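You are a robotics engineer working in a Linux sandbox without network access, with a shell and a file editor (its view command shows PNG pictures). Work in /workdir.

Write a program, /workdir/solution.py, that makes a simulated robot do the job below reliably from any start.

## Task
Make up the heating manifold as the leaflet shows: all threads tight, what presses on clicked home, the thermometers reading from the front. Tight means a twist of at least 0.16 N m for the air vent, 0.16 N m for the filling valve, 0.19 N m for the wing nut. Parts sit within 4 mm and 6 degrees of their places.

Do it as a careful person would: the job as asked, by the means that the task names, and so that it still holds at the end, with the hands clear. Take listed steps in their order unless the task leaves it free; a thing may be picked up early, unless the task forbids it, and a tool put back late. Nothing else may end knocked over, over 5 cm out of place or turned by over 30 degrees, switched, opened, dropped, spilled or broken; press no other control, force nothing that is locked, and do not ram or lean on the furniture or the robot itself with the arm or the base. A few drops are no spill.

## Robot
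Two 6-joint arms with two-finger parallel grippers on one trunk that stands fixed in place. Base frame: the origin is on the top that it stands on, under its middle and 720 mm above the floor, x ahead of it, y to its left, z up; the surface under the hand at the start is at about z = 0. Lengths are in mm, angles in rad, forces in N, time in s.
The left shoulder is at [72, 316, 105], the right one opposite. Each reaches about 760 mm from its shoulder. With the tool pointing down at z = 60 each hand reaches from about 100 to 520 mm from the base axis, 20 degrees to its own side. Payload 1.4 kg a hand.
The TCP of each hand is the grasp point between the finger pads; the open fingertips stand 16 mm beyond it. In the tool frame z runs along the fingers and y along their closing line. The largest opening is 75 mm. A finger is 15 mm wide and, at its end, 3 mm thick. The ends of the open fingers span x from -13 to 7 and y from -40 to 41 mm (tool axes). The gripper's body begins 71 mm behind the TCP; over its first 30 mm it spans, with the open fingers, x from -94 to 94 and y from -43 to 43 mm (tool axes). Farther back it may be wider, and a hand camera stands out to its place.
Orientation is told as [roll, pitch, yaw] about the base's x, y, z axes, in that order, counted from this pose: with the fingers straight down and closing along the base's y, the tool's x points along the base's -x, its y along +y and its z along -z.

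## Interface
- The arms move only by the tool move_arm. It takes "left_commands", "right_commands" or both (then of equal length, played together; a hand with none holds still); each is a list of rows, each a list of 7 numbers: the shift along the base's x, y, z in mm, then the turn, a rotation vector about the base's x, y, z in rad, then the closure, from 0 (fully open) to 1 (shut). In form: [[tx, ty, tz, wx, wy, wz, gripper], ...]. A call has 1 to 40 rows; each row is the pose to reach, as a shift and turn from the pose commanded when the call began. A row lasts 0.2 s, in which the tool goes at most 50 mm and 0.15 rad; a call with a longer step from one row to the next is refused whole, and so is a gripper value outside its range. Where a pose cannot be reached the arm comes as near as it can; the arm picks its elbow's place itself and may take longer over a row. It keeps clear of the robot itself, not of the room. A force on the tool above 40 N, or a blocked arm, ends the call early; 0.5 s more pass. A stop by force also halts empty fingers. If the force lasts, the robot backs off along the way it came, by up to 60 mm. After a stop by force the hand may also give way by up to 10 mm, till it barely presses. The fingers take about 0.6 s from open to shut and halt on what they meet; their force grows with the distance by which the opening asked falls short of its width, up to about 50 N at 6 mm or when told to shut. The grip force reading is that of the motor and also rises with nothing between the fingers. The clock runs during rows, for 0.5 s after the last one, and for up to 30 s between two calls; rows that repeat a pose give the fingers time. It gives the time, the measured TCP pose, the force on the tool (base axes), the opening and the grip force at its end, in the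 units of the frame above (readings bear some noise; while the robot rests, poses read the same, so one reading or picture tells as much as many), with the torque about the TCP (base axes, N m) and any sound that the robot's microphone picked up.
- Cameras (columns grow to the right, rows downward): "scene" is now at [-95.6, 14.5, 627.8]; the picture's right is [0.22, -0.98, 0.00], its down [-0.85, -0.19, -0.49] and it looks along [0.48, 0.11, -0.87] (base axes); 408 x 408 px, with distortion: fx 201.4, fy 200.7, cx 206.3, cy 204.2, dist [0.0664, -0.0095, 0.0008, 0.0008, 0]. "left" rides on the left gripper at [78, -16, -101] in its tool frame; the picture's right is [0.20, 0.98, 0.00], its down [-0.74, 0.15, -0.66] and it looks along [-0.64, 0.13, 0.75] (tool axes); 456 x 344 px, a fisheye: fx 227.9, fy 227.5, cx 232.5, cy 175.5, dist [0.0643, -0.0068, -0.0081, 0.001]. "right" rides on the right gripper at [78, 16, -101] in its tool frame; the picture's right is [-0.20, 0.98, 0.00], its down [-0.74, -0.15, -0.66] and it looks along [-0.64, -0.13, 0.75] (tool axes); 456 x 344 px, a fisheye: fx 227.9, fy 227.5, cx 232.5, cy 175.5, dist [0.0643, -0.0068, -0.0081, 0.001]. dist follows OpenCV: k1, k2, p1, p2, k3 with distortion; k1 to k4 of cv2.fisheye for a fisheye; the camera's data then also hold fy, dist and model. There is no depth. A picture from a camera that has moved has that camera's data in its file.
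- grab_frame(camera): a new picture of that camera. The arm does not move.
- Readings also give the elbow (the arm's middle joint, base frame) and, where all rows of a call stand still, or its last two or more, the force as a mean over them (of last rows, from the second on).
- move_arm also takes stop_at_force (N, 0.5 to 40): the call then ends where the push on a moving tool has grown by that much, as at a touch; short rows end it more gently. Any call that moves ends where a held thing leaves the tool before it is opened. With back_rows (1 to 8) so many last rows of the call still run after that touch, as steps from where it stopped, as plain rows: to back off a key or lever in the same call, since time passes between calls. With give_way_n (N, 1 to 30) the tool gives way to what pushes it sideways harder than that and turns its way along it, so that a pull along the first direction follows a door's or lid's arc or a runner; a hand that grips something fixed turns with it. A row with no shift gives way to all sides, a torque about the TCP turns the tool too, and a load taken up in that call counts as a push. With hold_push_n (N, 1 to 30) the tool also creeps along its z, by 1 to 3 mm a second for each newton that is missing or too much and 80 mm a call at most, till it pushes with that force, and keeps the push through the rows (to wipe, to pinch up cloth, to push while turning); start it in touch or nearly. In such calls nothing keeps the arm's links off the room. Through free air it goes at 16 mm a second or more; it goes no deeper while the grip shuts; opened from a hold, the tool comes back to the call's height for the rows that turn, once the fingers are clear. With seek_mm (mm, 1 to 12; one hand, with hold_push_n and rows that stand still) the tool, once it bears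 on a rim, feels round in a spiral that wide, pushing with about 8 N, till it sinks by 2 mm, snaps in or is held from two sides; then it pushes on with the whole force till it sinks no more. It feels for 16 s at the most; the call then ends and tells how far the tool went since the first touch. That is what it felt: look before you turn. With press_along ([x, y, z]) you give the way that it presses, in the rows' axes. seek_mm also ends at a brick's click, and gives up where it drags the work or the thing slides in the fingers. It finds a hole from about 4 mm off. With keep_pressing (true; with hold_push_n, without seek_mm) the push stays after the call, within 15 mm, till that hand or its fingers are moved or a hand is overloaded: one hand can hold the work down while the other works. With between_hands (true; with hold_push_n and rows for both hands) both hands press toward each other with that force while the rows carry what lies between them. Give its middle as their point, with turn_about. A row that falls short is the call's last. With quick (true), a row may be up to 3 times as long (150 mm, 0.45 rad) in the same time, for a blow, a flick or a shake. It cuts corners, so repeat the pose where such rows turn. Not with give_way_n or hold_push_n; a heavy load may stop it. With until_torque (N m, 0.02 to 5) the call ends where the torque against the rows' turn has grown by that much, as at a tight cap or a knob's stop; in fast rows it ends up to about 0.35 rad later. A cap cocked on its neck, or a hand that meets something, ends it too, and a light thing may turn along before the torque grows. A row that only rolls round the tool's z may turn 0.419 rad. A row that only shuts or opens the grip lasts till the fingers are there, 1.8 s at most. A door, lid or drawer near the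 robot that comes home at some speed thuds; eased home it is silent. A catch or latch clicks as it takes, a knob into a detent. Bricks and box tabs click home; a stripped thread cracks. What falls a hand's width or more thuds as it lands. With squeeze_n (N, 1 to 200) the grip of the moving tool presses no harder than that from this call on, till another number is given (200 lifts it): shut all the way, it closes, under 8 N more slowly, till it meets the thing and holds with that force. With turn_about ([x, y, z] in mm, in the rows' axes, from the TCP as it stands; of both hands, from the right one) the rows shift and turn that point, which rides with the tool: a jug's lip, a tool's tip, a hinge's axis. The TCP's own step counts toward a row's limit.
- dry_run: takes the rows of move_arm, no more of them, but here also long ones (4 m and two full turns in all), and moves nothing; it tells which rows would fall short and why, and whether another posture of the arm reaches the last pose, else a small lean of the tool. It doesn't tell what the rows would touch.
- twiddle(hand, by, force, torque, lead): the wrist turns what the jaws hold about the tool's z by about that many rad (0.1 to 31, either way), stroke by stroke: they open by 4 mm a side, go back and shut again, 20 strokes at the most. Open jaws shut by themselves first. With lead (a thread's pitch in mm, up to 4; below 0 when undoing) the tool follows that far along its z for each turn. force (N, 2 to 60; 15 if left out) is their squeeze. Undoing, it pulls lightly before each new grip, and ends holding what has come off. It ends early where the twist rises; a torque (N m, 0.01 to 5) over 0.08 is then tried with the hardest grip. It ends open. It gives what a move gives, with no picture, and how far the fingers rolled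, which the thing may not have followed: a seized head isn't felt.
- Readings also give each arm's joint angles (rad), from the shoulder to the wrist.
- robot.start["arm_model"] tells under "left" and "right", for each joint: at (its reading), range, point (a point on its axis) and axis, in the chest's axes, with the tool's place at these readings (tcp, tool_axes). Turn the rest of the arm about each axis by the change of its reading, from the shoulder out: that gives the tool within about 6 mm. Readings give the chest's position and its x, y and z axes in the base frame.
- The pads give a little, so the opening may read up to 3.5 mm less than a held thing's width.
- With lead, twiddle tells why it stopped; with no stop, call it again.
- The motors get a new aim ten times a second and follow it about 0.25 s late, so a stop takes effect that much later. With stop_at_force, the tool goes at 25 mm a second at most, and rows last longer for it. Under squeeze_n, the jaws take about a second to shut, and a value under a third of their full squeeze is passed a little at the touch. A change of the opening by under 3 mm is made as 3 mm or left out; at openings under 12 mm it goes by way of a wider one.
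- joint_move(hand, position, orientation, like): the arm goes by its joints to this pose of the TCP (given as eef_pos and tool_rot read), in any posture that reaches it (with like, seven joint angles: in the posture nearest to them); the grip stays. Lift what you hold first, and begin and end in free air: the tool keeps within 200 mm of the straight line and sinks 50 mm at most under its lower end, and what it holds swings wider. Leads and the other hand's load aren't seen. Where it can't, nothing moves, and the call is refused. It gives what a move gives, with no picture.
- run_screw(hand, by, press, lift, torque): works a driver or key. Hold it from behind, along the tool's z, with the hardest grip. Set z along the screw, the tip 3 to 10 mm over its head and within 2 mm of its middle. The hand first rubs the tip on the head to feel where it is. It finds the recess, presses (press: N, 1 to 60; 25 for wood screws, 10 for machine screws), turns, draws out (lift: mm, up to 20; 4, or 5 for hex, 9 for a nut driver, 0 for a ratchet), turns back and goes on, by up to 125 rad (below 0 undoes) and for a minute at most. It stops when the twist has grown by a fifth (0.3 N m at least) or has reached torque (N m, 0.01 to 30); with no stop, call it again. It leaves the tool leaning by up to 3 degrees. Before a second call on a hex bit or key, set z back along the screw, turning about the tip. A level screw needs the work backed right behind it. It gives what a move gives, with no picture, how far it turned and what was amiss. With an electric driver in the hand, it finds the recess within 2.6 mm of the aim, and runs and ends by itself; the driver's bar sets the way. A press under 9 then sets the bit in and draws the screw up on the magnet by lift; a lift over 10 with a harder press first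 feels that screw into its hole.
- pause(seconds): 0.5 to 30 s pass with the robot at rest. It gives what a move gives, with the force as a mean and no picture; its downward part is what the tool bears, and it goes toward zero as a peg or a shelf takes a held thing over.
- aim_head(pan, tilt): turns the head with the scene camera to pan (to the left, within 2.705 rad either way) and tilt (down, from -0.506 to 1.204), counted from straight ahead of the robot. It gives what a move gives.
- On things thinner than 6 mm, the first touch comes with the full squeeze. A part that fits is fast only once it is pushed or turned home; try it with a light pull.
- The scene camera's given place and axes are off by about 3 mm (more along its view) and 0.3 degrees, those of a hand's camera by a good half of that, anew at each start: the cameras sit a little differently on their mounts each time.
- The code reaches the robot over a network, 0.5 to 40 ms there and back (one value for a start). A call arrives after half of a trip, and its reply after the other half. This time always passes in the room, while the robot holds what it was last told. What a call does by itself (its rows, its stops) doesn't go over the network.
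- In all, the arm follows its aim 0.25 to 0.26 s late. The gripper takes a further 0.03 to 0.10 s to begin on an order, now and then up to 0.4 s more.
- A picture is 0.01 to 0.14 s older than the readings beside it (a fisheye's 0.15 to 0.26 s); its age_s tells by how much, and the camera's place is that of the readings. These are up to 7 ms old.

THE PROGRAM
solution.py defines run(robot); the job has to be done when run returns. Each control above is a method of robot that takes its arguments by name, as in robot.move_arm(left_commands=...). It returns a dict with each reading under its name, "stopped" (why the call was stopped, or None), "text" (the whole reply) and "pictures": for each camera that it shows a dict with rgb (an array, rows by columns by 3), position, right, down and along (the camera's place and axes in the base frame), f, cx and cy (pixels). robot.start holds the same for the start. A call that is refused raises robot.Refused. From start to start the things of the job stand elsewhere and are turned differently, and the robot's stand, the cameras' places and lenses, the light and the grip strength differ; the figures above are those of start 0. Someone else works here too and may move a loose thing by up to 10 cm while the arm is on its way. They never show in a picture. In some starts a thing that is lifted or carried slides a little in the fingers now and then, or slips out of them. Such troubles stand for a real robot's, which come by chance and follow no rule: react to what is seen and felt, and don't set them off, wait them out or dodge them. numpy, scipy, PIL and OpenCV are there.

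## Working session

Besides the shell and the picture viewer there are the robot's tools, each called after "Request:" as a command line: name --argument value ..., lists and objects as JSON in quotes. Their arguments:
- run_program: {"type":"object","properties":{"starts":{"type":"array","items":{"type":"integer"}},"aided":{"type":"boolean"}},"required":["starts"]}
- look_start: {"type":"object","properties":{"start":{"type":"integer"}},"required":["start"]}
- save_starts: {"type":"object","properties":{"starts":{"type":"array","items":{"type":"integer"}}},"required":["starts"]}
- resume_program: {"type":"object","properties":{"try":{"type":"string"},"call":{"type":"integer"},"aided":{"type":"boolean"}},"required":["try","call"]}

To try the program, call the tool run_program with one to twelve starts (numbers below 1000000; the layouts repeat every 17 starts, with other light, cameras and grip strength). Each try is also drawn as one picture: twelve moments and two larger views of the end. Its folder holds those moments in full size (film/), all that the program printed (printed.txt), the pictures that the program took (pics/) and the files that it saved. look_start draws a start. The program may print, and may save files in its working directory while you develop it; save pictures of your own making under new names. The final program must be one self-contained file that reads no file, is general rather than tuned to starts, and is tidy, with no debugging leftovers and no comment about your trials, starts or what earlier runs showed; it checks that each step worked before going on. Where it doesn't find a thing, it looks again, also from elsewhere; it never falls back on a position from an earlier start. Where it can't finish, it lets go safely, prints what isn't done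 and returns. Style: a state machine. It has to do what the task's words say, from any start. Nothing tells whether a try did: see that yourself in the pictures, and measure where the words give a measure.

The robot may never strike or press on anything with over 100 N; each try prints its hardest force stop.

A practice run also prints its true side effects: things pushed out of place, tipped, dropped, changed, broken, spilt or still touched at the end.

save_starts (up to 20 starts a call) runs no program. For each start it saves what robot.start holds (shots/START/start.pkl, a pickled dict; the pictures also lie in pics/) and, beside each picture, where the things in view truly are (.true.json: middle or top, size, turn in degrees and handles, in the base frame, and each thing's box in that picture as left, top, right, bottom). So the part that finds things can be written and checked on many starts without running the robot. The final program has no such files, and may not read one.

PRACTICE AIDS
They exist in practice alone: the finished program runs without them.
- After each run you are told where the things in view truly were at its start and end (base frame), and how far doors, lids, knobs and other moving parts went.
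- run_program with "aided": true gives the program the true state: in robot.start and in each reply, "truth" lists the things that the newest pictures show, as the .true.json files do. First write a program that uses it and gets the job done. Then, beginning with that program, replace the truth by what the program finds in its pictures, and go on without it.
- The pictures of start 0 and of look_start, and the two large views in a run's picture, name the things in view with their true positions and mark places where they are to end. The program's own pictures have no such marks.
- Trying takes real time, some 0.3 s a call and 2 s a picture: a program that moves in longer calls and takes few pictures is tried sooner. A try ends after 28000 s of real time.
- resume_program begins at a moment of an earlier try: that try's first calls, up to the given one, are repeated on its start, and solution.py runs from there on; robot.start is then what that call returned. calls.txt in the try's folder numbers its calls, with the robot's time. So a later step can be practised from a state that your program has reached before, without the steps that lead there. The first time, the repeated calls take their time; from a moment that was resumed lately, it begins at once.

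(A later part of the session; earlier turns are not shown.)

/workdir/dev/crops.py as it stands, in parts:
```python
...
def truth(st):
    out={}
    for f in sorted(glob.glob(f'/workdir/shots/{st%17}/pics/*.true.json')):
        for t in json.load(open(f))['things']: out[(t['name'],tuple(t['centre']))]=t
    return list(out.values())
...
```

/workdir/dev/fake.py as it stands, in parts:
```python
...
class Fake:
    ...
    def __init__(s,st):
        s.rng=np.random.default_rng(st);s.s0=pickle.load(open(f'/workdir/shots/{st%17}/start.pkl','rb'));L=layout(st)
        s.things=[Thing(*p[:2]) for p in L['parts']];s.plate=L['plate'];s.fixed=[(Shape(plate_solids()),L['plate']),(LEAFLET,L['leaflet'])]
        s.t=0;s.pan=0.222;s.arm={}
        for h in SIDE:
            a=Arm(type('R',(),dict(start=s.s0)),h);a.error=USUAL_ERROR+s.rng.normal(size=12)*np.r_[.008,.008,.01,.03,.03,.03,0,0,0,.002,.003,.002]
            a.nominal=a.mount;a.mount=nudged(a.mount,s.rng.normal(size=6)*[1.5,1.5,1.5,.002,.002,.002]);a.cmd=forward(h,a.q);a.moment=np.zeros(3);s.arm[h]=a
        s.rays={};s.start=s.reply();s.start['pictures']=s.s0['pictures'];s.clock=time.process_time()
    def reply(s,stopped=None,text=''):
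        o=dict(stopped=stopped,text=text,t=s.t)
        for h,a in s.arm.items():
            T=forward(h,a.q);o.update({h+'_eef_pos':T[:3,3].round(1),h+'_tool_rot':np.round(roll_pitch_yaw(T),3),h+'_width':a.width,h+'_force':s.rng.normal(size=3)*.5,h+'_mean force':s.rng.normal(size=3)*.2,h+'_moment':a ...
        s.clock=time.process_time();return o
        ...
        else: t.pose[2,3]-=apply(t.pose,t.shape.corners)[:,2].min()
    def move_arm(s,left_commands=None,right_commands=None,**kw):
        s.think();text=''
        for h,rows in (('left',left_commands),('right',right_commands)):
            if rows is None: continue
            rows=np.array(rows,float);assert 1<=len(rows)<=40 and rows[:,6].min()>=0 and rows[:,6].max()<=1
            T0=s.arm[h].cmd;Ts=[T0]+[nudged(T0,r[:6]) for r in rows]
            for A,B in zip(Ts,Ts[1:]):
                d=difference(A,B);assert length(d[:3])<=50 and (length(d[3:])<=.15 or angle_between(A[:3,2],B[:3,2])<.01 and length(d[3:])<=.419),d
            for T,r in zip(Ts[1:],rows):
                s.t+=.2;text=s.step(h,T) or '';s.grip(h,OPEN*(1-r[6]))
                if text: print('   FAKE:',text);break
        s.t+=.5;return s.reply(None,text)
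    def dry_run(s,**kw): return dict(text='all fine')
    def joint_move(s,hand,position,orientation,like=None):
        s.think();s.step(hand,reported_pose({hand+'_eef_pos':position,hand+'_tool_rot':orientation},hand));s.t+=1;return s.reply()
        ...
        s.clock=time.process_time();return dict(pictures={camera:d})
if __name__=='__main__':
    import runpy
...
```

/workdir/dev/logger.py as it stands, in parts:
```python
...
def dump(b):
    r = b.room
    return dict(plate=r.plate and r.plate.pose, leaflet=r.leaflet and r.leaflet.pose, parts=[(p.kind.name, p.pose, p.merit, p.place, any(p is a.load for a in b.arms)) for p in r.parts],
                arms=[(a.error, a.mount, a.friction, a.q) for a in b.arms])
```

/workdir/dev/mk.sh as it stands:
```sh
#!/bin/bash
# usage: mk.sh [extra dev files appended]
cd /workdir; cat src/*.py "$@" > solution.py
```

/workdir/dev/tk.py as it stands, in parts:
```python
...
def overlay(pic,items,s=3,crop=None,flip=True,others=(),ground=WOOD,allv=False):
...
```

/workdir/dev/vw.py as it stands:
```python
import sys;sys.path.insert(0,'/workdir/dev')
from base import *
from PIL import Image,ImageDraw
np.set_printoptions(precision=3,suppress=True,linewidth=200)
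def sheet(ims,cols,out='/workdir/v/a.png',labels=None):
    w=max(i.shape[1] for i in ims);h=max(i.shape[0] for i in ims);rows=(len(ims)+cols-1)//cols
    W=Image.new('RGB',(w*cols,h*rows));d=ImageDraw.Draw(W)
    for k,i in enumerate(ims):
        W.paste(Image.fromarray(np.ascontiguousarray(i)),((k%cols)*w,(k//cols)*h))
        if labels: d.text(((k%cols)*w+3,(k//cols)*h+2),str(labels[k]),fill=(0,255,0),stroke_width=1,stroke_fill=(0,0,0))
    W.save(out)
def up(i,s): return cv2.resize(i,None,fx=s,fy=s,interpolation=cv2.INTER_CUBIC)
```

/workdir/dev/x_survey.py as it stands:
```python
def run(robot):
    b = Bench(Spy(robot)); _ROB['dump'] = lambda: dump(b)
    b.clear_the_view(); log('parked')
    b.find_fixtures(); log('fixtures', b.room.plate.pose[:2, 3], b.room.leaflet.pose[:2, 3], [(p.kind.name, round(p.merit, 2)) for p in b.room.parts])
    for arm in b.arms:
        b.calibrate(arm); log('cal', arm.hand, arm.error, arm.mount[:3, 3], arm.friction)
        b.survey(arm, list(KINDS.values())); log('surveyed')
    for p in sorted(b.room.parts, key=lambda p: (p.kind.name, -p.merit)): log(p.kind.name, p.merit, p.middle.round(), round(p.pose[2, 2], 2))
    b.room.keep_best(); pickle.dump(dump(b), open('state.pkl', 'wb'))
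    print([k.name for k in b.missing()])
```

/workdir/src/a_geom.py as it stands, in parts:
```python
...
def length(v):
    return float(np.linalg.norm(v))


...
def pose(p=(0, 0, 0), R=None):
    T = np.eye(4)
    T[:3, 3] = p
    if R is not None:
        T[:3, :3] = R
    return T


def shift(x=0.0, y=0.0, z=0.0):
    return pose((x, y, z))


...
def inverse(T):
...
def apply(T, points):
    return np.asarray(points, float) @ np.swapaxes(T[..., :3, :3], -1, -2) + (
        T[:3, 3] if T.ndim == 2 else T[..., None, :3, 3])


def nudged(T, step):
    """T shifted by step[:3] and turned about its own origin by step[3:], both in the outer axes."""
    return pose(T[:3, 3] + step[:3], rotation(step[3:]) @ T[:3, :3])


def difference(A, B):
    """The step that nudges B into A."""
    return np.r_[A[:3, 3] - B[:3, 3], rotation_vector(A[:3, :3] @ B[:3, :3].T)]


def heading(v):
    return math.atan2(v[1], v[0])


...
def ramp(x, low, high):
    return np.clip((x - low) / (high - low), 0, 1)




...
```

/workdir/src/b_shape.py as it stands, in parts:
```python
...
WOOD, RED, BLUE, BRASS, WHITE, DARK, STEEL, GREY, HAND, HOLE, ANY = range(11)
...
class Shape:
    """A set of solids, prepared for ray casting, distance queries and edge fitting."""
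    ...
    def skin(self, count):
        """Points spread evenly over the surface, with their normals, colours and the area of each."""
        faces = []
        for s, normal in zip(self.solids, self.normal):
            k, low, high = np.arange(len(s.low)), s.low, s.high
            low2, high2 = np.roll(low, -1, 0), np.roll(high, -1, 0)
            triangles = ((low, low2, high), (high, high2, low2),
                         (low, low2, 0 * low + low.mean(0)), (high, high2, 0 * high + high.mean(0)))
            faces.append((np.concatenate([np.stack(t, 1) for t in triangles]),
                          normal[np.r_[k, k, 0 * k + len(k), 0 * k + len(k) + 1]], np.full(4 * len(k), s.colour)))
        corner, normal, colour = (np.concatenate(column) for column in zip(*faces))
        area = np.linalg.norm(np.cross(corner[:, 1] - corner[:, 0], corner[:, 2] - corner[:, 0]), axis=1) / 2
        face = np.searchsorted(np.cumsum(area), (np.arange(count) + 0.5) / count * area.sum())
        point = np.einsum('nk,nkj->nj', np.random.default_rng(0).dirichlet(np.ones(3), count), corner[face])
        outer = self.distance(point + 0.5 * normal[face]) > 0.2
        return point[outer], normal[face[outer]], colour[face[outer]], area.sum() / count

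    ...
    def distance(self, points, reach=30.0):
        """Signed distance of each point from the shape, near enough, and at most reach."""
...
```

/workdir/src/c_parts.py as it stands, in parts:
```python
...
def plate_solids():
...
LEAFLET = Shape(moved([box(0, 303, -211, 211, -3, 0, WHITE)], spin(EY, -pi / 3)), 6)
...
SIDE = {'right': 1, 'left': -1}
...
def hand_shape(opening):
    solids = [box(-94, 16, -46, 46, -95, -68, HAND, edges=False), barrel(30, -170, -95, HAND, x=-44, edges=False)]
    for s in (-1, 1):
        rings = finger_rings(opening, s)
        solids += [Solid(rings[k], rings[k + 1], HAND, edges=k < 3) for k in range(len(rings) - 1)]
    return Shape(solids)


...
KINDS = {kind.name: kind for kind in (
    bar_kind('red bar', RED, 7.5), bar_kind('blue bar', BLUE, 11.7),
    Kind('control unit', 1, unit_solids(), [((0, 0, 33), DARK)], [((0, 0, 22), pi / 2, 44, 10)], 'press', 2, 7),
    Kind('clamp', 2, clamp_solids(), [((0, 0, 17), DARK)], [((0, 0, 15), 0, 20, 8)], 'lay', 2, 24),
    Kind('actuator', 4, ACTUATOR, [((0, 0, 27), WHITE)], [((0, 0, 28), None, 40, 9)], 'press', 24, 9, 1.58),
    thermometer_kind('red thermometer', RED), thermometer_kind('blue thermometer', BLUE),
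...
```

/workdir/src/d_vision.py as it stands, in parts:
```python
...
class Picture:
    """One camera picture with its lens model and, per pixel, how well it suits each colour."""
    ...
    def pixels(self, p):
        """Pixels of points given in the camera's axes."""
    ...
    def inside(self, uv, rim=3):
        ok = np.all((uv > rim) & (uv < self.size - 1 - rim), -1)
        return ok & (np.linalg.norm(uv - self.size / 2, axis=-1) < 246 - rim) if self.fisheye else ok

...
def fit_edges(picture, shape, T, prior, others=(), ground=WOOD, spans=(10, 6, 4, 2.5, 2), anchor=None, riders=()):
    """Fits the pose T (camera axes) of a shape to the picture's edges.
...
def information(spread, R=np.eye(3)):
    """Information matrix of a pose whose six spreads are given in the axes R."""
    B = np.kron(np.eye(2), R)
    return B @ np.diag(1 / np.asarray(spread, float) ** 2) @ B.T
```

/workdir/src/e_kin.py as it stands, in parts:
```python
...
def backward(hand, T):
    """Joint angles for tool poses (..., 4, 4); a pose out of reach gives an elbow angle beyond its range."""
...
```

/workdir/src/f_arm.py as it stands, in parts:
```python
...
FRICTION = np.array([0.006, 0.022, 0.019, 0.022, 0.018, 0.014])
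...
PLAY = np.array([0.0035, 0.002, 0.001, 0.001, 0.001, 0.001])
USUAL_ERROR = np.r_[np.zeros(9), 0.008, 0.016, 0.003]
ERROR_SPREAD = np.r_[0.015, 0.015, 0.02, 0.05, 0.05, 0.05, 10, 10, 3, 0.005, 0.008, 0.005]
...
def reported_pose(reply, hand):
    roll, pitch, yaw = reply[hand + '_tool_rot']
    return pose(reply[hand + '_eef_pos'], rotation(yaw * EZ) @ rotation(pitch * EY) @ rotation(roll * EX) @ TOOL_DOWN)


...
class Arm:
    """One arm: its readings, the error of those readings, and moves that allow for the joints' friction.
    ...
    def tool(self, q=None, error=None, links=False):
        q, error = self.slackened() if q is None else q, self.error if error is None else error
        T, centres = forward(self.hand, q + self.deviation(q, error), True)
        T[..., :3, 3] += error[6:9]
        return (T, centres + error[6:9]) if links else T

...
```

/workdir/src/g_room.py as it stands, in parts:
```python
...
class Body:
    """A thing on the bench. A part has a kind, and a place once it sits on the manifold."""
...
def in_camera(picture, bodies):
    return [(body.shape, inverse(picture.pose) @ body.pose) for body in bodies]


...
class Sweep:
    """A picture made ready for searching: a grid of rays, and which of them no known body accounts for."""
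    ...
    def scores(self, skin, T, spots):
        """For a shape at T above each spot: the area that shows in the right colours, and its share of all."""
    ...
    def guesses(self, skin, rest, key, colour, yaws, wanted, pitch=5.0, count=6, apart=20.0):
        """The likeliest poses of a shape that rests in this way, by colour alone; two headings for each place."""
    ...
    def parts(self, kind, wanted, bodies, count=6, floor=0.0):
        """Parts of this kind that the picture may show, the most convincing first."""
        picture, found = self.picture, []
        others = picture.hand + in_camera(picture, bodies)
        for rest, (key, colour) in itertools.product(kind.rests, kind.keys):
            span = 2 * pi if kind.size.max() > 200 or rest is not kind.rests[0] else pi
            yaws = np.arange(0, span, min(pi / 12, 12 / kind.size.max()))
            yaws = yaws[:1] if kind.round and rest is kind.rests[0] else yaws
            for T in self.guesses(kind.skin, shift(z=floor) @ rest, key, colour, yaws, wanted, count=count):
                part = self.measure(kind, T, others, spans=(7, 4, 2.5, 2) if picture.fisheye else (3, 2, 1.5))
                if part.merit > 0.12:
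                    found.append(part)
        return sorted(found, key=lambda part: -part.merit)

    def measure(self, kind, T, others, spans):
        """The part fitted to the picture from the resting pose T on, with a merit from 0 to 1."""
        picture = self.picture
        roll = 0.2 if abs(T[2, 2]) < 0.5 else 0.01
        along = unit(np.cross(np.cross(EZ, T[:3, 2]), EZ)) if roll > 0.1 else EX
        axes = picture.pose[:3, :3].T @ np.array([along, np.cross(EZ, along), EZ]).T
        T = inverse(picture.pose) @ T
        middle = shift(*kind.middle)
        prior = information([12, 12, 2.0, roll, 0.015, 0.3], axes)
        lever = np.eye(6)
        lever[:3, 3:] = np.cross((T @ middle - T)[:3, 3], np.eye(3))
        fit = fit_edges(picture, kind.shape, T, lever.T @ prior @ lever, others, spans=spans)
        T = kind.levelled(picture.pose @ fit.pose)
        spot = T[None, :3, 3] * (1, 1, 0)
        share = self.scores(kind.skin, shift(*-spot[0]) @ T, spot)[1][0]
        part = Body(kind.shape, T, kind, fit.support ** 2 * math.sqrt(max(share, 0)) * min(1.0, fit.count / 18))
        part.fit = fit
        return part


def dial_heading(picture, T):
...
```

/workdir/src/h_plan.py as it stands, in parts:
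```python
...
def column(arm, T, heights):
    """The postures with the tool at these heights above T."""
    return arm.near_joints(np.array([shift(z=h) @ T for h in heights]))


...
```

```bash
cd /workdir && cat > dev/pv.py <<'E'
"""helpers to read a run's logged pictures"""
from tk import *
def records(f):
    f=open(f,'rb');out=[]
    while True:
        try: out.append(pickle.load(f))
        except Exception: return out
def rundir(r,st): return f'/workdir/v/f{st}' if r=='f' else f'/workdir/runs/{int(r):03d}_start{st}'
def pics(r,st): return records(rundir(r,st)+'/pics.pkl')
def calls(r,st): return records(rundir(r,st)+'/calls.pkl')
def picture(rec):
    d=dict(rec['data']);d['rgb']=cv2.imdecode(d['rgb'],1)[...,::-1];p=Picture(d);p.pose=rec['pose'];p.hand=[(hand_shape(round(rec['width'])),inverse(rec['mount']))];return p
PLATE=Shape(plate_solids(),4)
def bodies_of(state,parts=True):
    B=[Body(PLATE,state['plate']),Body(LEAFLET,state['leaflet'])]
    for n,T,m,place,held in state['parts'] if parts else []:
        if not held: b=Body(KINDS[n].shape,T,KINDS[n],m);b.place=place;B.append(b)
    return B
def shown(rec,state=None,s=1,crop=None):
    p=picture(rec);items=in_camera(p,bodies_of(state or rec['state']))
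    if rec['load']: items=[(KINDS[rec['load']].shape,inverse(rec['mount'])@rec['held'])]+items
    return overlay(p,items,s,crop,others=p.hand,allv=True)
E
python3 - <<'E'
import sys;sys.path.insert(0,'/workdir/dev')
from pv import *
from crops import truth
print([(t['name'],t['centre']) for t in truth(0)])
P=pics('f',0);k=KINDS['red thermometer']
for r in P:
    p=picture(r);c=apply(inverse(p.pose),[521,276,13]);uv=p.pixels(c)
    if p.inside(uv) and length(c)<400:
        B=bodies_of(r['state'],False);sw=Sweep(p,B);w=lambda p:np.linalg.norm(p[:,:2]-[521,276],axis=1)<50
        g=sw.guesses(k.skin,np.eye(4),*k.keys[0],np.zeros(1),w)
        f=sw.measure(k,shift(522,276),p.hand,(7,4,2.5,2))
        print(r['n'],uv,length(c),[x[:3,3] for x in g],sw.scores(k.skin,np.eye(4),np.array([[522,276,0.]])),f.merit,f.fit.support,f.fit.count)
E
```

```text
[('red-ended bar', [202.0, 432.0, 26.0]), ('blue-ended bar', [109.0, 13.0, 26.0]), ('clamp', [449.0, -227.0, 9.0]), ('clamp', [505.0, -210.0, 9.0]), ('control unit', [576.0, 375.0, 17.0]), ('wing nut', [279.0, -251.0, 9.0]), ('wing nut', [351.0, -192.0, 9.0]), ('flow meter', [394.0, 242.0, 28.0]), ('flow meter', [304.0, 242.0, 28.0]), ('flow meter', [455.0, 278.0, 28.0]), ('flow meter', [380.0, 436.0, 28.0]), ('actuator', [224.0, -174.0, 20.0]), ('actuator', [557.0, -421.0, 20.0]), ('actuator', [324.0, -416.0, 20.0]), ('actuator', [420.0, -413.0, 20.0]), ('red thermometer', [521.0, 276.0, 13.0])]
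29 [176.41  61.76] 352.3911367452005 [array([530., 275.,   0.])] (array([-504.712]), array([-0.213])) 0.45347962096400635 0.9999999999999999 28.023184536729588
65 [292.1    57.424] 331.3862819496649 [] (array([319.28]), array([0.181])) 0.34799708715088384 0.96984565533296 31.661800913311076
74 [166.908 301.75 ] 358.69675365676034 [] (array([0.]), array([0.])) 0.0 0.0 0
92 [324.689   4.63 ] 323.58288309190215 [] (array([384.327]), array([0.19])) 0.43781662870122046 1.0 20.183250596353872
95 [198.849  22.586] 275.34652607983406 [] (array([190.582]), array([0.096])) 0.28214138108567804 0.9999999999999997 37.292131019671416
107 [145.299  23.561] 224.45876479163098 [] (array([97.028]), array([0.05])) 0.23210912888120555 1.0 67.66627980278642
```

```bash
cd /workdir && python3 - <<'E'
import re
f='src/b_shape.py';s=open(f).read()
s=s.replace("outer = self.distance(point + 0.5 * normal[face]) > 0.2","outer = self.distance(point + 0.03 * normal[face]) > 0.015")
open(f,'w').write(s)
E
dev/mk.sh dev/logger.py dev/x_survey.py; export OMP_NUM_THREADS=1 OPENBLAS_NUM_THREADS=1; (python3 dev/fake.py 4 2>&1 | tail -5) & python3 dev/fake.py 0 2>&1 | tail -5; wait; grep -c . v/f0/log.txt;  grep therm v/f0/log.txt v/f4/log.txt
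```

```text
['blue thermometer', 'air vent', 'filling valve', 'wing nut']
t 157.20801847599998
true right [-0.005 -0.001  0.017  0.02  -0.049 -0.     0.     0.     0.     0.008  0.017  0.006] [  77.657   16.543 -103.288]
true left [-0.003 -0.007 -0.007 -0.02   0.011 -0.003  0.     0.     0.     0.006  0.018 -0.001] [  77.757  -15.76  -102.974]
['blue thermometer', 'air vent', 'filling valve']
t 170.6130030989996
true right [ 0.001 -0.001  0.006  0.003 -0.016  0.011  0.     0.     0.     0.005  0.014  0.003] [  74.046   15.406 -102.974]
true left [ 0.003  0.008 -0.001  0.041 -0.02   0.011  0.     0.     0.     0.006  0.015  0.003] [  76.673  -16.043 -101.139]
25
v/f0/log.txt:    49   171 107 red thermometer 0.957 [523. 276.  13.] 1.0
v/f4/log.txt:    45   157 107 red thermometer 0.914 [449.  54.  13.] 1.0
v/f4/log.txt:    45   157 107 red thermometer 0.658 [433. 145.  13.] 1.0
```

```bash
cd /workdir && python3 - <<'E'
f='src/g_room.py';s=open(f).read()
s=s.replace("""        share = self.scores(kind.skin, shift(*-spot[0]) @ T, spot)[1][0]
""","""        share = self.scores(kind.skin, shift(*-spot[0]) @ T, spot)[1][0]
        telling = np.isin(kind.skin[2], (RED, BLUE))
        if telling.mean() > 0.2:
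            skin = [column[telling] for column in kind.skin[:3]] + [kind.skin[3]]
            share *= ramp(self.scores(skin, shift(*-spot[0]) @ T, spot)[1][0], -0.3, 0.1)
""")
s=s.replace("""            span = 2 * pi if kind.size.max() > 200 or rest is not kind.rests[0] else pi
""","""            span = pi if len(kind.turns) == 2 else 2 * pi
""")
open(f,'w').write(s)
E
dev/mk.sh dev/logger.py dev/x_survey.py; export OMP_NUM_THREADS=1 OPENBLAS_NUM_THREADS=1; python3 dev/fake.py 4 2>&1 | tail -4;  grep therm v/f4/log.txt
```

```text
['air vent', 'filling valve', 'wing nut']
t 154.05777936700008
true right [-0.005 -0.001  0.017  0.02  -0.049 -0.     0.     0.     0.     0.008  0.017  0.006] [  77.657   16.543 -103.288]
true left [-0.003 -0.007 -0.007 -0.02   0.011 -0.003  0.     0.     0.     0.006  0.018 -0.001] [  77.757  -15.76  -102.974]
    39   154 107 blue thermometer 0.929 [433. 145.  13.] 1.0
    39   154 107 red thermometer 0.914 [449.  54.  13.] 1.0
```

Request:
run_program --starts '[0,4,11]'

```text
start 0: the program ran to its end; ended at 180 s after 114 calls; force stops 0; side effects: none; picture: runs/010_start0/film.png
truly, at the start (base frame, mm): red-ended bar middle [202.0, 432.0, 26.0], turned -78.0 degrees; blue-ended bar middle [109.0, 13.0, 26.0], turned -93.0 degrees; clamp middle [449.0, -227.0, 9.0], turned 5.0 degrees; clamp middle [505.0, -210.0, 9.0], turned -170.0 degrees; control unit middle [576.0, 375.0, 17.0], turned -169.0 degrees; wing nut middle [279.0, -251.0, 9.0], turned 54.0 degrees; wing nut middle [351.0, -192.0, 9.0], turned -136.0 degrees; flow meter middle [394.0, 242.0, 28.0], turned -68.0 degrees; flow meter middle [304.0, 242.0, 28.0], turned -82.0 degrees; flow meter middle [455.0, 278.0, 28.0], turned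 -86.0 degrees; flow meter middle [380.0, 436.0, 28.0], turned -64.0 degrees; actuator middle [224.0, -174.0, 20.0], turned 118.0 degrees; actuator middle [557.0, -421.0, 20.0], turned -146.0 degrees; actuator middle [324.0, -416.0, 20.0], turned 114.0 degrees; actuator middle [420.0, -413.0, 20.0], turned 158.0 degrees; red thermometer middle [521.0, 276.0, 13.0], turned -65.0 degrees
truly, at the end (base frame, mm): red-ended bar middle [202.0, 432.0, 26.0], turned -78.0 degrees; blue-ended bar middle [109.0, 13.0, 26.0], turned -93.0 degrees; clamp middle [449.0, -227.0, 9.0], turned 5.0 degrees; clamp middle [505.0, -210.0, 9.0], turned -170.0 degrees; control unit middle [576.0, 375.0, 17.0], turned -169.0 degrees; wing nut middle [279.0, -251.0, 9.0], turned 54.0 degrees; wing nut middle [351.0, -192.0, 9.0], turned -136.0 degrees; flow meter middle [394.0, 242.0, 28.0], turned -68.0 degrees; flow meter middle [304.0, 242.0, 28.0], turned -82.0 degrees; flow meter middle [455.0, 278.0, 28.0], turned -86.0 degrees; flow meter middle [380.0, 436.0, 28.0], turned -64.0 degrees; actuator middle [224.0, -174.0, 20.0], turned 118.0 degrees; actuator middle [557.0, -421.0, 20.0], turned -146.0 degrees; actuator middle [324.0, -416.0, 20.0], turned 114.0 degrees; actuator middle [420.0, -413.0, 20.0], turned 158.0 degrees; red thermometer middle [521.0, 276.0, 13.0], turned -65.0 degrees
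[]

start 4: the program ran to its end; ended at 172 s after 122 calls; force stops 0; side effects: none; picture: runs/010_start4/film.png
truly, at the start (base frame, mm): red-ended bar middle [239.0, 96.0, 26.0], turned 85.0 degrees; blue-ended bar middle [199.0, -474.0, 26.0], turned -170.0 degrees; clamp middle [443.0, -460.0, 9.0], turned -171.0 degrees; clamp middle [568.0, -473.0, 9.0], turned -139.0 degrees; control unit middle [595.0, 213.0, 17.0], turned -107.0 degrees; wing nut middle [586.0, -575.0, 9.0], turned -124.0 degrees; flow meter middle [331.0, 72.0, 12.0], turned 76.0 degrees; flow meter middle [330.0, 149.0, 28.0], turned -106.0 degrees; flow meter middle [373.0, 240.0, 28.0], turned -120.0 degrees; flow meter middle [329.0, 333.0, 12.0], turned 19.0 degrees; actuator middle [159.0, -272.0, 20.0], turned 46.0 degrees; actuator middle [379.0, -655.0, 20.0], turned 14.0 degrees; actuator middle [536.0, -346.0, 20.0], turned 71.0 degrees; actuator middle [247.0, -607.0, 20.0], turned 91.0 degrees; red thermometer middle [450.0, 54.0, 13.0], turned -79.0 degrees; blue thermometer middle [434.0, 145.0, 13.0], turned -98.0 degrees
truly, at the end (base frame, mm): red-ended bar middle [239.0, 96.0, 26.0], turned 85.0 degrees; blue-ended bar middle [199.0, -474.0, 26.0], turned -170.0 degrees; clamp middle [443.0, -460.0, 9.0], turned -171.0 degrees; clamp middle [568.0, -473.0, 9.0], turned -139.0 degrees; control unit middle [595.0, 213.0, 17.0], turned -107.0 degrees; wing nut middle [586.0, -575.0, 9.0], turned -124.0 degrees; wing nut middle [466.0, -627.0, 9.0], turned -146.0 degrees; flow meter middle [331.0, 72.0, 12.0], turned 76.0 degrees; flow meter middle [330.0, 149.0, 28.0], turned -106.0 degrees; flow meter middle [373.0, 240.0, 28.0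], turned -120.0 degrees; flow meter middle [329.0, 333.0, 12.0], turned 19.0 degrees; actuator middle [159.0, -272.0, 20.0], turned 46.0 degrees; actuator middle [379.0, -655.0, 20.0], turned 14.0 degrees; actuator middle [536.0, -346.0, 20.0], turned 71.0 degrees; actuator middle [247.0, -607.0, 20.0], turned 91.0 degrees; red thermometer middle [450.0, 54.0, 13.0], turned -79.0 degrees
['wing nut']

start 11: the program ran to its end; ended at 187 s after 121 calls; force stops 0; side effects: none; picture: runs/010_start11/film.png
truly, at the start (base frame, mm): red-ended bar middle [213.0, 48.0, 26.0], turned 82.0 degrees; blue-ended bar middle [248.0, -354.0, 26.0], turned -89.0 degrees; clamp middle [401.0, -613.0, 9.0], turned -18.0 degrees; clamp middle [519.0, -401.0, 9.0], turned 2.0 degrees; control unit middle [568.0, 175.0, 17.0], turned -80.0 degrees; wing nut middle [337.0, -643.0, 9.0], turned 12.0 degrees; wing nut middle [696.0, -526.0, 9.0], turned 137.0 degrees; flow meter middle [346.0, 94.0, 28.0], turned -64.0 degrees; flow meter middle [409.0, 79.0, 28.0], turned -101.0 degrees; flow meter middle [377.0, 165.0, 28.0], turned -119.0 degrees; flow meter middle [414.0, 275.0, 12.0], turned -171.0 degrees; actuator middle [134.0, -220.0, 20.0], turned 137.0 degrees; actuator middle [708.0, -431.0, 20.0], turned 62.0 degrees; actuator middle [385.0, -378.0, 20.0], turned 94.0 degrees; actuator middle [263.0, -636.0, 20.0], turned 68.0 degrees; red thermometer middle [509.0, 63.0, 13.0], turned -99.0 degrees
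truly, at the end (base frame, mm): red-ended bar middle [213.0, 48.0, 26.0], turned 82.0 degrees; blue-ended bar middle [248.0, -354.0, 26.0], turned -89.0 degrees; clamp middle [401.0, -613.0, 9.0], turned -18.0 degrees; clamp middle [519.0, -401.0, 9.0], turned 2.0 degrees; control unit middle [568.0, 175.0, 17.0], turned -80.0 degrees; wing nut middle [337.0, -643.0, 9.0], turned 12.0 degrees; wing nut middle [696.0, -526.0, 9.0], turned 137.0 degrees; flow meter middle [346.0, 94.0, 28.0], turned -64.0 degrees; flow meter middle [409.0, 79.0, 28.0], turned -101.0 degrees; flow meter middle [377.0, 165.0, 28.0], turned -119.0 degrees; flow meter middle [414.0, 275.0, 12.0], turned -171.0 degrees; actuator middle [134.0, -220.0, 20.0], turned 137.0 degrees; actuator middle [708.0, -431.0, 20.0], turned 62.0 degrees; actuator middle [385.0, -378.0, 20.0], turned 94.0 degrees; actuator middle [263.0, -636.0, 20.0], turned 68.0 degrees; red thermometer middle [509.0, 63.0, 13.0], turned -99.0 degrees
[]
```

```bash
cd /workdir && cut -c1-190 runs/010_start0/log.txt; grep -E "cal|nut" runs/010_start4/log.txt runs/010_start11/log.txt | cut -c1-220
```

```text
     7    10   4 parked
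    27    23  13 fixtures [398.962  55.146] [604.208   0.562] [('blue bar', 0.3), ('red bar', 0.3)]
    57    52  35 cal right [ 0.005  0.008 -0.025  0.018  0.009 -0.014  1.154  3.249  2.285  0.007  0.017  0.003] [  78.987   17.705 -100.486] [0.004 0.019 0.021 0.023 0.018 0.014]
   111    92  63 surveyed
   140   125  87 cal left [-0.012 -0.006 -0.006  0.038  0.004  0.026  5.587  2.222  1.066  0.005  0.015  0.005] [  79.892  -15.917 -101.142] [0.006 0.019 0.017 0.023 0.018 0.015]
   204   180 114 surveyed
   204   180 114 actuator 0.957 [ 223. -172.   20.] -0.0
   204   180 114 actuator 0.948 [ 419. -412.   19.] -0.02
   204   180 114 actuator 0.9 [ 323. -416.   21.] -0.01
   204   180 114 actuator 0.403 [ 559. -414.   20.] -0.01
   204   180 114 air vent 0.705 [632. 516.  16.] -0.0
   204   180 114 blue bar 0.602 [114.   8.  31.] 1.0
   204   180 114 blue bar 0.124 [ -56. -183.   26.] 1.0
   204   180 114 blue thermometer 0.533 [431. 356.  13.] 1.0
   204   180 114 clamp 0.859 [ 451. -218.    9.] 1.0
   204   180 114 clamp 0.817 [ 508. -200.    8.] 1.0
   204   180 114 clamp 0.348 [652. 678.   9.] 1.0
   204   180 114 clamp 0.264 [707. 566.   9.] 1.0
   204   180 114 control unit 0.825 [576. 387.  16.] 1.0
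   204   180 114 control unit 0.152 [137. 676.  17.] 1.0
   204   180 114 filling valve 0.886 [435. 476.  14.] 0.02
   204   180 114 flow meter 0.969 [300. 247.  27.] 1.0
   204   180 114 flow meter 0.935 [371. 443.  27.] 1.0
   204   180 114 flow meter 0.887 [391. 247.  28.] 1.0
   204   180 114 flow meter 0.825 [451. 284.  28.] 1.0
   204   180 114 flow meter 0.211 [209. 255.  12.] -0.14
   204   180 114 flow meter 0.177 [251. 230.  12.] -0.14
   204   180 114 flow meter 0.151 [276. 298.  12.] -0.14
   204   180 114 flow meter 0.129 [283. 268.  12.] -0.14
   204   180 114 red bar 0.4 [205. 429.  27.] 1.0
   204   180 114 red thermometer 0.929 [516. 282.  13.] 1.0
   204   180 114 wing nut 0.782 [ 284. -244.    9.] 0.0
   204   180 114 wing nut 0.738 [ 355. -182.    9.] -0.0
   204   180 114 wing nut 0.15 [731. 410.   9.] 0.01
   204   180 114 wing nut 0.132 [  83. -240.   11.] 1.0
   204   180 114 wing nut 0.124 [737. 452.  11.] 1.0
runs/010_start4/log.txt:    59    58  41 cal right [ 0.01  -0.004 -0.002  0.027  0.026 -0.015  9.395  1.754  2.901  0.002  0.011  0.   ] [  78.55    17.126 -101.847] [0.005 0.02  0.016 0.023 0.017 0.012]
runs/010_start4/log.txt:   133   122  94 cal left [ 0.003  0.013 -0.044  0.114  0.057 -0.005 14.531 -3.669 -1.989  0.009  0.002 -0.004] [  77.686  -14.581 -100.92 ] [0.004 0.023 0.022 0.024 0.018 0.016]
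runs/010_start4/log.txt:   194   170 122 wing nut 0.92 [ 470. -630.    8.] 0.0
runs/010_start11/log.txt:    57    54  42 cal right [ 0.001 -0.004 -0.023 -0.018 -0.01  -0.026 -6.125 -1.068  2.161  0.008  0.014  0.006] [  78.829   15.78  -101.018] [0.007 0.019 0.016 0.02  0.017 0.015]
runs/010_start11/log.txt:   141   129  94 cal left [  0.003   0.011  -0.025  -0.049   0.055   0.054 -17.662  -2.066   2.928   0.006   0.012   0.007] [  76.324  -16.521 -101.178] [0.004 0.021 0.015 0.025 0.016 0.014]
runs/010_start11/log.txt:   208   187 121 wing nut 0.89 [ 338. -649.    8.] -0.0
runs/010_start11/log.txt:   208   187 121 wing nut 0.242 [ 230. -415.    9.] 0.0
runs/010_start11/log.txt:   208   187 121 wing nut 0.24 [ 231. -473.    9.] -0.0
```

```bash
cd /workdir && cat > dev/c1.py <<'E'
from pv import *
r,st=sys.argv[1],int(sys.argv[2]);P=pics(r,st);S=pickle.load(open(rundir(r,st)+'/state.pkl','rb'));print(S['plate'][:3,3],heading(S['plate'][:3,0]),S['leaflet'][:3,3],heading(S['leaflet'][:3,0]))
ims=[];lab=[]
for h,(e,m,f,q) in zip(SIDE,S['arms']):
    a=Arm.__new__(Arm);a.hand=h;a.error=e;a.mount=m
    for rec in [x for x in P if x['hand']==h][1:8]:
        p=picture(rec);p.pose=a.tool(rec['q'])@m;T=inverse(p.pose)@S['plate'];p.hand=[(hand_shape(75),inverse(m))]
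        f=fit_edges(p,PLATE,T,information([20]*3+[.1]*3),p.hand,spans=(10,6,4,2.5,2))
        d=difference(p.pose@f.pose,S['plate']);print(h,rec['n'],rec['q'],'sup %.2f n %d'%(f.support,f.count),d[:3].round(1),np.degrees(d[3:]).round(2))
        ims.append(overlay(p,[(PLATE,f.pose)],1,others=p.hand));lab.append(rec['n'])
sheet(ims[-6:],3,labels=lab[-6:])
E
python3 dev/c1.py 10 0;python3 dev/c1.py 10 4
```

```text
[398.962  55.146   0.   ] 0.007668954769085082 [604.208   0.562   0.   ] 0.09116306817919648
right 17 [ 0.146 -0.209  2.109  0.654  0.983  1.771] sup 0.96 n 508 [-2.4  1.4 -1.1] [-0.06  0.29  0.27]
right 20 [1.117 0.016 1.628 1.012 2.265 1.876] sup 0.97 n 436 [0.3 0.3 2.1] [ 0.52  0.22 -0.03]
right 23 [0.467 0.663 0.821 1.355 0.955 0.326] sup 0.96 n 713 [-1.   0.3 -2.9] [0.67 0.22 0.37]
right 26 [1.015 0.484 0.786 1.372 2.144 1.619] sup 0.98 n 468 [0.4 0.6 2.7] [ 0.5   0.52 -0.08]
right 29 [ 0.906 -0.445  2.291  0.409  1.805 -1.378] sup 0.93 n 508 [ 1.7 -0.6  2.5] [ 0.29 -0.05 -0.32]
right 32 [ 0.463  0.137  1.588  1.347  1.17  -1.708] sup 0.92 n 541 [-1.8  2.  -1. ] [0.25 0.22 0.36]
right 35 [ 1.26   0.622  1.215  0.752  2.112 -1.623] sup 0.94 n 367 [-0.7  1.   2.5] [-0.34 -0.24 -0.52]
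left 69 [-0.036  0.589  1.061  1.389  1.305  1.721] sup 0.97 n 374 [-1.5 -0.3 -1. ] [-0.13 -0.07  0.04]
left 72 [0.136 0.081 1.902 0.777 0.833 1.5  ] sup 0.95 n 680 [-1.8 -2.7  0.9] [-0.35  0.01 -0.42]
left 75 [ 0.701 -0.417  2.067  0.81   1.639  0.252] sup 0.96 n 650 [-0.2 -0.3 -0.7] [-0.12  0.1  -0.35]
left 78 [1.119 0.017 1.633 0.997 2.275 1.874] sup 0.93 n 554 [ 0.1 -1.1  1.4] [-0.18 -0.    0.2 ]
left 81 [ 0.444  0.724  0.661  1.455  1.749 -0.563] sup 0.95 n 474 [-0.2  0.6 -0.6] [-0.26  0.42 -0.1 ]
left 84 [ 0.115  0.148  1.486  1.2    1.029 -1.786] sup 0.87 n 496 [ 0.1 -0.  -1.1] [-0.06 -0.15 -0.03]
left 87 [ 1.369 -0.072  1.96   1.345  2.322 -1.34 ] sup 0.96 n 634 [-0.4 -1.3  2.7] [-0.18  0.15 -0.26]
[ 403.324 -149.619    0.   ] -0.0016611392110119942 [ 609.921 -166.073    0.   ] 0.012428476204366502
right 23 [-0.244  0.719  0.802  1.327  1.024  1.36 ] sup 0.96 n 545 [-2.9  1.5 -2.7] [-0.16  0.4   0.3 ]
right 26 [ 0.483  0.19   1.332  1.287  1.498 -0.182] sup 0.92 n 617 [0.1 0.1 1.2] [-0.03 -0.03  0.29]
right 29 [ 0.793 -0.303  1.937  0.758  1.852  1.009] sup 0.93 n 571 [-0.5  1.7  0.6] [ 0.56  0.32 -0.3 ]
right 32 [-0.015  0.162  1.786  0.969  1.044  1.64 ] sup 0.91 n 646 [-2.4 -0.  -0.8] [-0.21  0.51  0.05]
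right 35 [0.792 0.727 0.658 1.384 1.739 0.84 ] sup 0.88 n 477 [0.  0.7 1.1] [0.23 0.21 0.11]
right 38 [ 1.363 -0.072  1.968  1.342  2.323 -1.343] sup 0.95 n 643 [-0.3  4.4  1.8] [1.11 0.59 0.57]
right 41 [ 0.249 -0.141  2.067  0.558  1.727 -1.764] sup 0.86 n 456 [ 0.7 -1.2  0.6] [ 0.22 -0.05 -0.  ]
left 74 [0.147 0.097 1.897 0.769 0.833 1.498] sup 0.90 n 330 [-2.4 -1.3  1.2] [-0.27  0.62 -0.17]
left 77 [0.322 0.235 1.695 0.548 1.106 1.456] sup 0.93 n 330 [-0.5 -0.2  0.4] [-0.58  0.07 -0.09]
left 80 [0.17  0.335 1.489 0.715 0.864 1.301] sup 0.79 n 258 [-2.6  1.2 -0.3] [-0.18  0.46 -0.17]
left 83 [0.238 0.747 0.809 1.241 0.821 1.734] sup 0.95 n 461 [-1.6 -1.7 -1.1] [ 0.27  0.22 -0.12]
left 86 [0.308 0.874 0.668 1.382 0.942 1.885] sup 0.94 n 430 [ 0.9 -1.  -0.4] [ 0.26 -0.34 -0.26]
left 97 [0.358 0.558 1.109 0.498 1.765 1.366] sup 0.00 n 0 [ 0. -0.  0.] [0. 0. 0.]
left 100 [ 0.172 -0.281  2.067  1.176  1.202  1.627] sup 0.00 n 0 [-0. -0. -0.] [ 0. -0.  0.]
```

View /workdir/v/a.png

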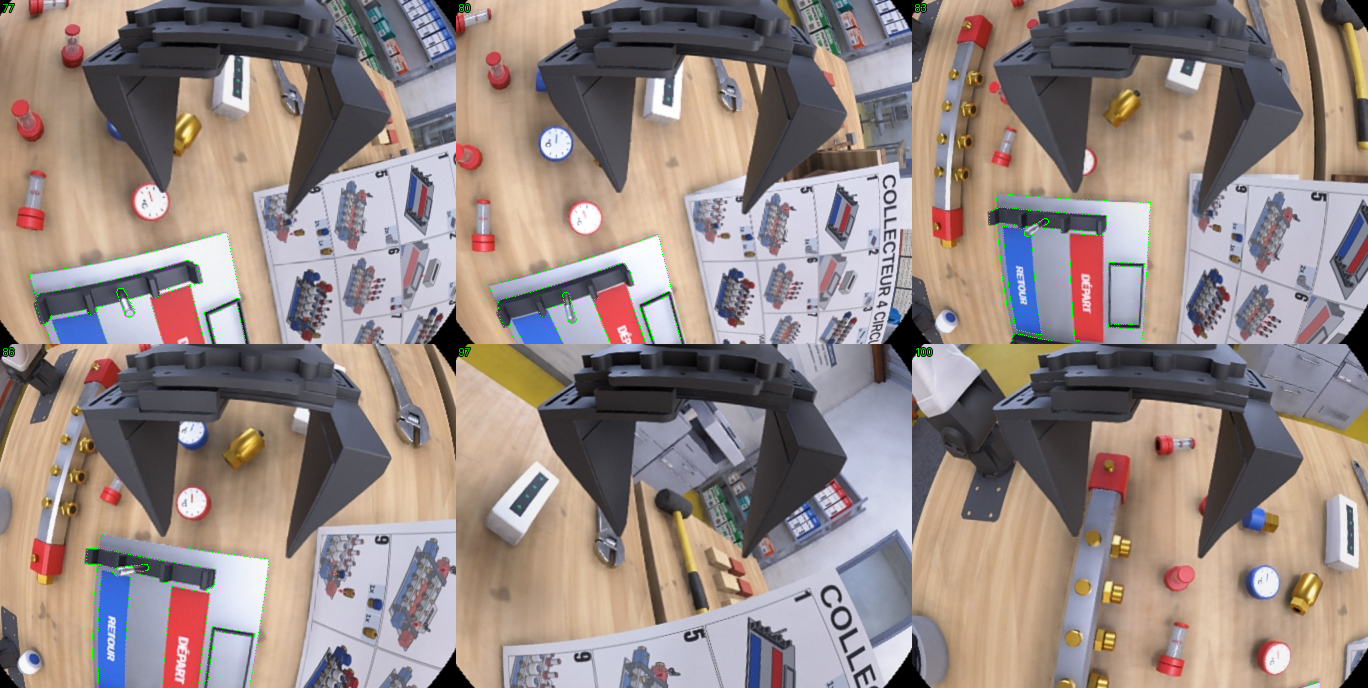

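```bash
cd /workdir && cat > dev/c2.py <<'E'
from pv import *
from scipy.optimize import least_squares
def senses(r,st):
    """direction of last movement of each joint, from the commanded rows"""
    S0=pickle.load(open(f'/workdir/shots/{st%17}/start.pkl','rb'));out={};cmd={};q={};sen={h:np.zeros(6) for h in SIDE}
    for n,k,kw,o in calls(r,st):
        for h in SIDE:
            now=backward(h,reported_pose(o,h))
            if k=='joint_move' and kw['hand']==h: cmd[h]=reported_pose({h+'_eef_pos':kw['position'],h+'_tool_rot':kw['orientation']},h);q[h]=now
            if k=='move_arm' and h+'_commands' in kw:
                for row in kw[h+'_commands']:
                    T=nudged(cmd[h],np.array(row[:6]));a=backward(h,T);p=np.clip(q[h],a-FRICTION,a+FRICTION);sen[h]=np.clip(sen[h]+(p-q[h])/PLAY,-1,1);q[h]=p
                cmd[h]=T;q[h]=now
        out[n+1]={h:sen[h].copy() for h in SIDE}
    return out
def data(r,st):
    f=f'/workdir/v/sight{r}_{st}.pkl'
    if os.path.exists(f): return pickle.load(open(f,'rb'))
    P=pics(r,st);S=pickle.load(open(rundir(r,st)+'/state.pkl','rb'));sen=senses(r,st);D=[]
    for h,(e,m,_,q) in zip(SIDE,S['arms']):
        a=Arm.__new__(Arm);a.hand=h;a.error=e
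        for rec in [x for x in P if x['hand']==h][1:]:
            p=picture(rec);p.pose=a.tool(rec['q'])@m;T=inverse(p.pose)@S['plate'];p.hand=[(hand_shape(75),inverse(m))]
            fit=fit_edges(p,PLATE,T,information([20]*3+[.1]*3),p.hand+in_camera(p,bodies_of(S)[1:]),spans=(10,6,4,2.5,2))
            if fit.support>.8 and fit.count>150: D.append((h,rec['n'],rec['q'],sen[rec['n']][h],fit.pose,fit.cov,m,[x for x in P if x['hand']==h][0]['mount']))
    pickle.dump((D,S),open(f,'wb'));return D,S
def solve(D,S,mount=0,play=0,shiftsd=1e-3,show=False):
    sd=np.r_[ERROR_SPREAD[:6],[shiftsd]*3,ERROR_SPREAD[9:],[2*mount+1e-6]*3,[.004*mount+1e-9]*3,[.002*play+1e-9]*6];n=len(sd);SD=np.r_[sd,sd,5,5,1,.006]
    def res(x,raw=False):
        x=x*SD;out=[];R=[];pl=nudged(S['plate'],np.r_[x[-4:-1],0,0,x[-1]])
        for h,_,q,sen,T,cov,m,m0 in D:
            y=x[:n] if h=='right' else x[n:2*n];a=Arm.__new__(Arm);a.hand=h;a.error=USUAL_ERROR+y[:12]
            C=a.tool(q-(PLAY+y[18:])*sen)@nudged(m,y[12:18]);d=difference(T,inverse(C)@pl)
            out.append(np.linalg.cholesky(np.linalg.inv(4*cov+np.diag([.3]*3+[3e-6]*3))).T@d);R.append(difference(C@T,pl))
        return np.array(R) if raw else np.r_[np.concatenate(out),x/SD]
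    x=least_squares(res,np.zeros(len(SD))).x;R=res(x,True);y=x*SD
    print('mount',mount,'play',play,'n',len(D),'rms',np.sqrt((R[:,:3]**2).mean(0)).round(2),np.degrees(np.sqrt((R[:,3:]**2).mean(0))).round(2),'plate',(S['plate'][:3,3]+y[-4:-1]).round(1),'%.4f'%(heading(S['plate'][:3,0])+y[-1]))
    if show:
        for k in (0,n): print('   ',y[k:k+6],y[k+9:k+12]+USUAL_ERROR[9:],y[k+12:k+15].round(1),(y[k+15:k+18]*1000).round(1),((y[k+18:k+24]+PLAY)*1000).round(1))
if __name__=='__main__':
    for st in map(int,sys.argv[2:]):
        D,S=data(sys.argv[1],st);solve(D,S);solve(D,S,1);solve(D,S,1,1,show=True)
E
python3 dev/c2.py 10 0 4 11
```

```text
Traceback (most recent call last):
  File "/workdir/dev/c2.py", line 42, in <module>
    D,S=data(sys.argv[1],st);solve(D,S);solve(D,S,1);solve(D,S,1,1,show=True)
        ~~~~^^^^^^^^^^^^^^^^
  File "/workdir/dev/c2.py", line 19, in data
    P=pics(r,st);S=pickle.load(open(rundir(r,st)+'/state.pkl','rb'));sen=senses(r,st);D=[]
                                                                         ~~~~~~^^^^^^
  File "/workdir/dev/c2.py", line 8, in senses
    now=backward(h,reported_pose(o,h))
                   ~~~~~~~~~~~~~^^^^^
  File "/workdir/src/f_arm.py", line 17, in reported_pose
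    roll, pitch, yaw = reply[hand + '_tool_rot']
                       ~~~~~^^^^^^^^^^^^^^^^^^^^
KeyError: 'right_tool_rot'
```

```bash
cd /workdir && python3 - <<'E'
f='dev/c2.py';s=open(f).read()
s=s.replace("        for h in SIDE:\n            now=","        for h in SIDE if k!='dry_run' else []:\n            now=")
open(f,'w').write(s)
E
python3 dev/c2.py 10 0 4 11; python3 - <<'E'
import sys;sys.path.insert(0,'/workdir/dev')
from pv import *
import collections
print(collections.Counter(o['text'][:110] for st in (0,4,11) for n,k,kw,o in calls(10,st) if k=='dry_run' and 'short' in o['text']))
print([o['text'] for n,k,kw,o in calls(10,0) if k=='dry_run'][0])
E
```

```text
mount 0 play 0 n 19 rms [1.04 1.38 1.21] [0.45 0.4  0.28] plate [394.1  55.4  -0.5] 0.0143
mount 1 play 0 n 19 rms [0.62 0.88 1.05] [0.37 0.48 0.29] plate [392.   54.5   0.9] 0.0134
mount 1 play 1 n 19 rms [0.56 0.71 1.02] [0.33 0.42 0.24] plate [392.1  55.6   0.7] 0.0154
    [ 0.015  0.014 -0.032  0.025  0.005 -0.01 ] [0.002 0.014 0.008] [ 0.6  1.7 -1.7] [ 2.4 -2.2 -0.8] [ 1.2  0.5  0.3 -1.   2.8  1.1]
    [-0.017 -0.01   0.008  0.039  0.004  0.028] [0.004 0.008 0.004] [ 0.3 -0.3 -2.2] [-0.9 -1.8 -0. ] [ 2.4 -0.4  0.6  0.4  2.5  2. ]
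mount 0 play 0 n 14 rms [1.38 0.94 1.45] [0.46 0.48 0.17] plate [ 391.1 -148.1   -0.6] 0.0067
mount 1 play 0 n 14 rms [0.7  0.72 1.48] [0.43 0.42 0.16] plate [ 390.6 -150.7    0.6] 0.0020
mount 1 play 1 n 14 rms [0.62 0.65 1.45] [0.45 0.4  0.16] plate [ 390.2 -150.4    0.5] 0.0030
    [ 0.013 -0.008  0.001  0.033  0.024 -0.016] [0.006 0.007 0.001] [ 0.4  0.8 -3.2] [-3.   0.3 -0.5] [2.9 2.5 1.6 1.2 0.2 2. ]
    [ 0.006  0.014 -0.04   0.098  0.054  0.006] [ 0.008  0.004 -0.001] [0.1 0.9 2.8] [-2.9  0.1 -0.5] [ 3.4  3.4  2.  -0.4  2.   1.7]
mount 0 play 0 n 18 rms [1.1  1.35 1.62] [0.67 0.37 0.26] plate [ 410.3 -154.    -1.5] -0.0108
mount 1 play 0 n 18 rms [0.74 0.49 1.32] [0.54 0.4  0.25] plate [ 407.4 -151.    -0.2] -0.0103
mount 1 play 1 n 18 rms [0.64 0.53 1.17] [0.53 0.36 0.22] plate [ 408.  -152.4   -0.2] -0.0123
    [-0.011 -0.003 -0.026 -0.01  -0.011 -0.021] [0.005 0.011 0.01 ] [-0.3  0.4 -0.2] [-1.8 -3.4 -0.4] [2.9 0.8 1.  1.8 2.1 1. ]
    [ 0.02   0.005 -0.023 -0.044  0.051  0.056] [ 0.006  0.014 -0.001] [-0.5 -0.5 -3.3] [ 0.9 -2.2 -0.1] [ 1.8  0.  -0.6  2.4  0.4 -0.1]
Counter({'left hand would fall short: row 16, 17, 18, 19, 20 (row 16: joint 6 at its end (1 is at the shoulder); short b': 4, 'left hand would fall short: row 16, 17, 18, 19, 20, 21 (row 16: joint 6 at its end (1 is at the shoulder); sho': 3, 'left hand would fall short: row 16 (row 16: joint 4 at its end (1 is at the shoulder); short by 13.0 mm and 4.': 2, 'right hand would fall short: row 15, 16, 17 (row 15: joint 6 at its end (1 is at the shoulder); short by 4.0 m': 1, 'right hand would fall short: row 15, 16, 17, 18 (row 15: joint 6 at its end (1 is at the shoulder); short by 4': 1, 'right hand would fall short: row 16, 17, 18 (row 16: joint 6 at its end (1 is at the shoulder); short by 4.0 m':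 1, 'right hand would fall short: row 16, 17, 18, 19 (row 16: joint 4, 6 at its end (1 is at the shoulder); short b': 1, 'left hand would fall short: row 16, 17, 18, 19 (row 16: joint 6 at its end (1 is at the shoulder); short by 4.': 1, 'left hand would fall short: row 17 (row 17: joint 4 at its end (1 is at the shoulder); short by 13.0 mm and 4.': 1, 'left hand would fall short: row 17 (row 17: joint 4 at its end (1 is at the shoulder); short by 14.0 mm and 4.': 1, 'right hand would fall short: row 16 (row 16: joint 6 at its end (1 is at the shoulder); short by 4.0 mm and 2.': 1, 'right hand would fall short: row 16, 17 (row 16: joint 6 at its end (1 is at the shoulder); short by 4.0 mm an': 1, 'right hand would fall short: row 17 (row 17: joint 6 at its end (1 is at the shoulder); short by 4.0 mm and 2.': 1, 'right hand would fall short: row 17, 18 (row 17: joint 6 at its end (1 is at the shoulder); short by 4.0 mm an': 1, 'right hand would fall short: row 16, 17, 18, 19, 20, 21 (row 16: joint 4 at its end (1 is at the shoulder); sh': 1, 'right hand would fall short: row 16, 17, 18, 19, 20, 21, 22 (row 16: joint 4 at its end (1 is at the shoulder)': 1, 'right hand would fall short: row 17, 18, 19, 20, 21, 22 (row 17: joint 4 at its end (1 is at the shoulder); sh': 1, 'right hand would fall short: row 17, 18, 19, 20, 21, 22, 23 (row 17: joint 4 at its end (1 is at the shoulder)': 1})
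every row is in reach
```

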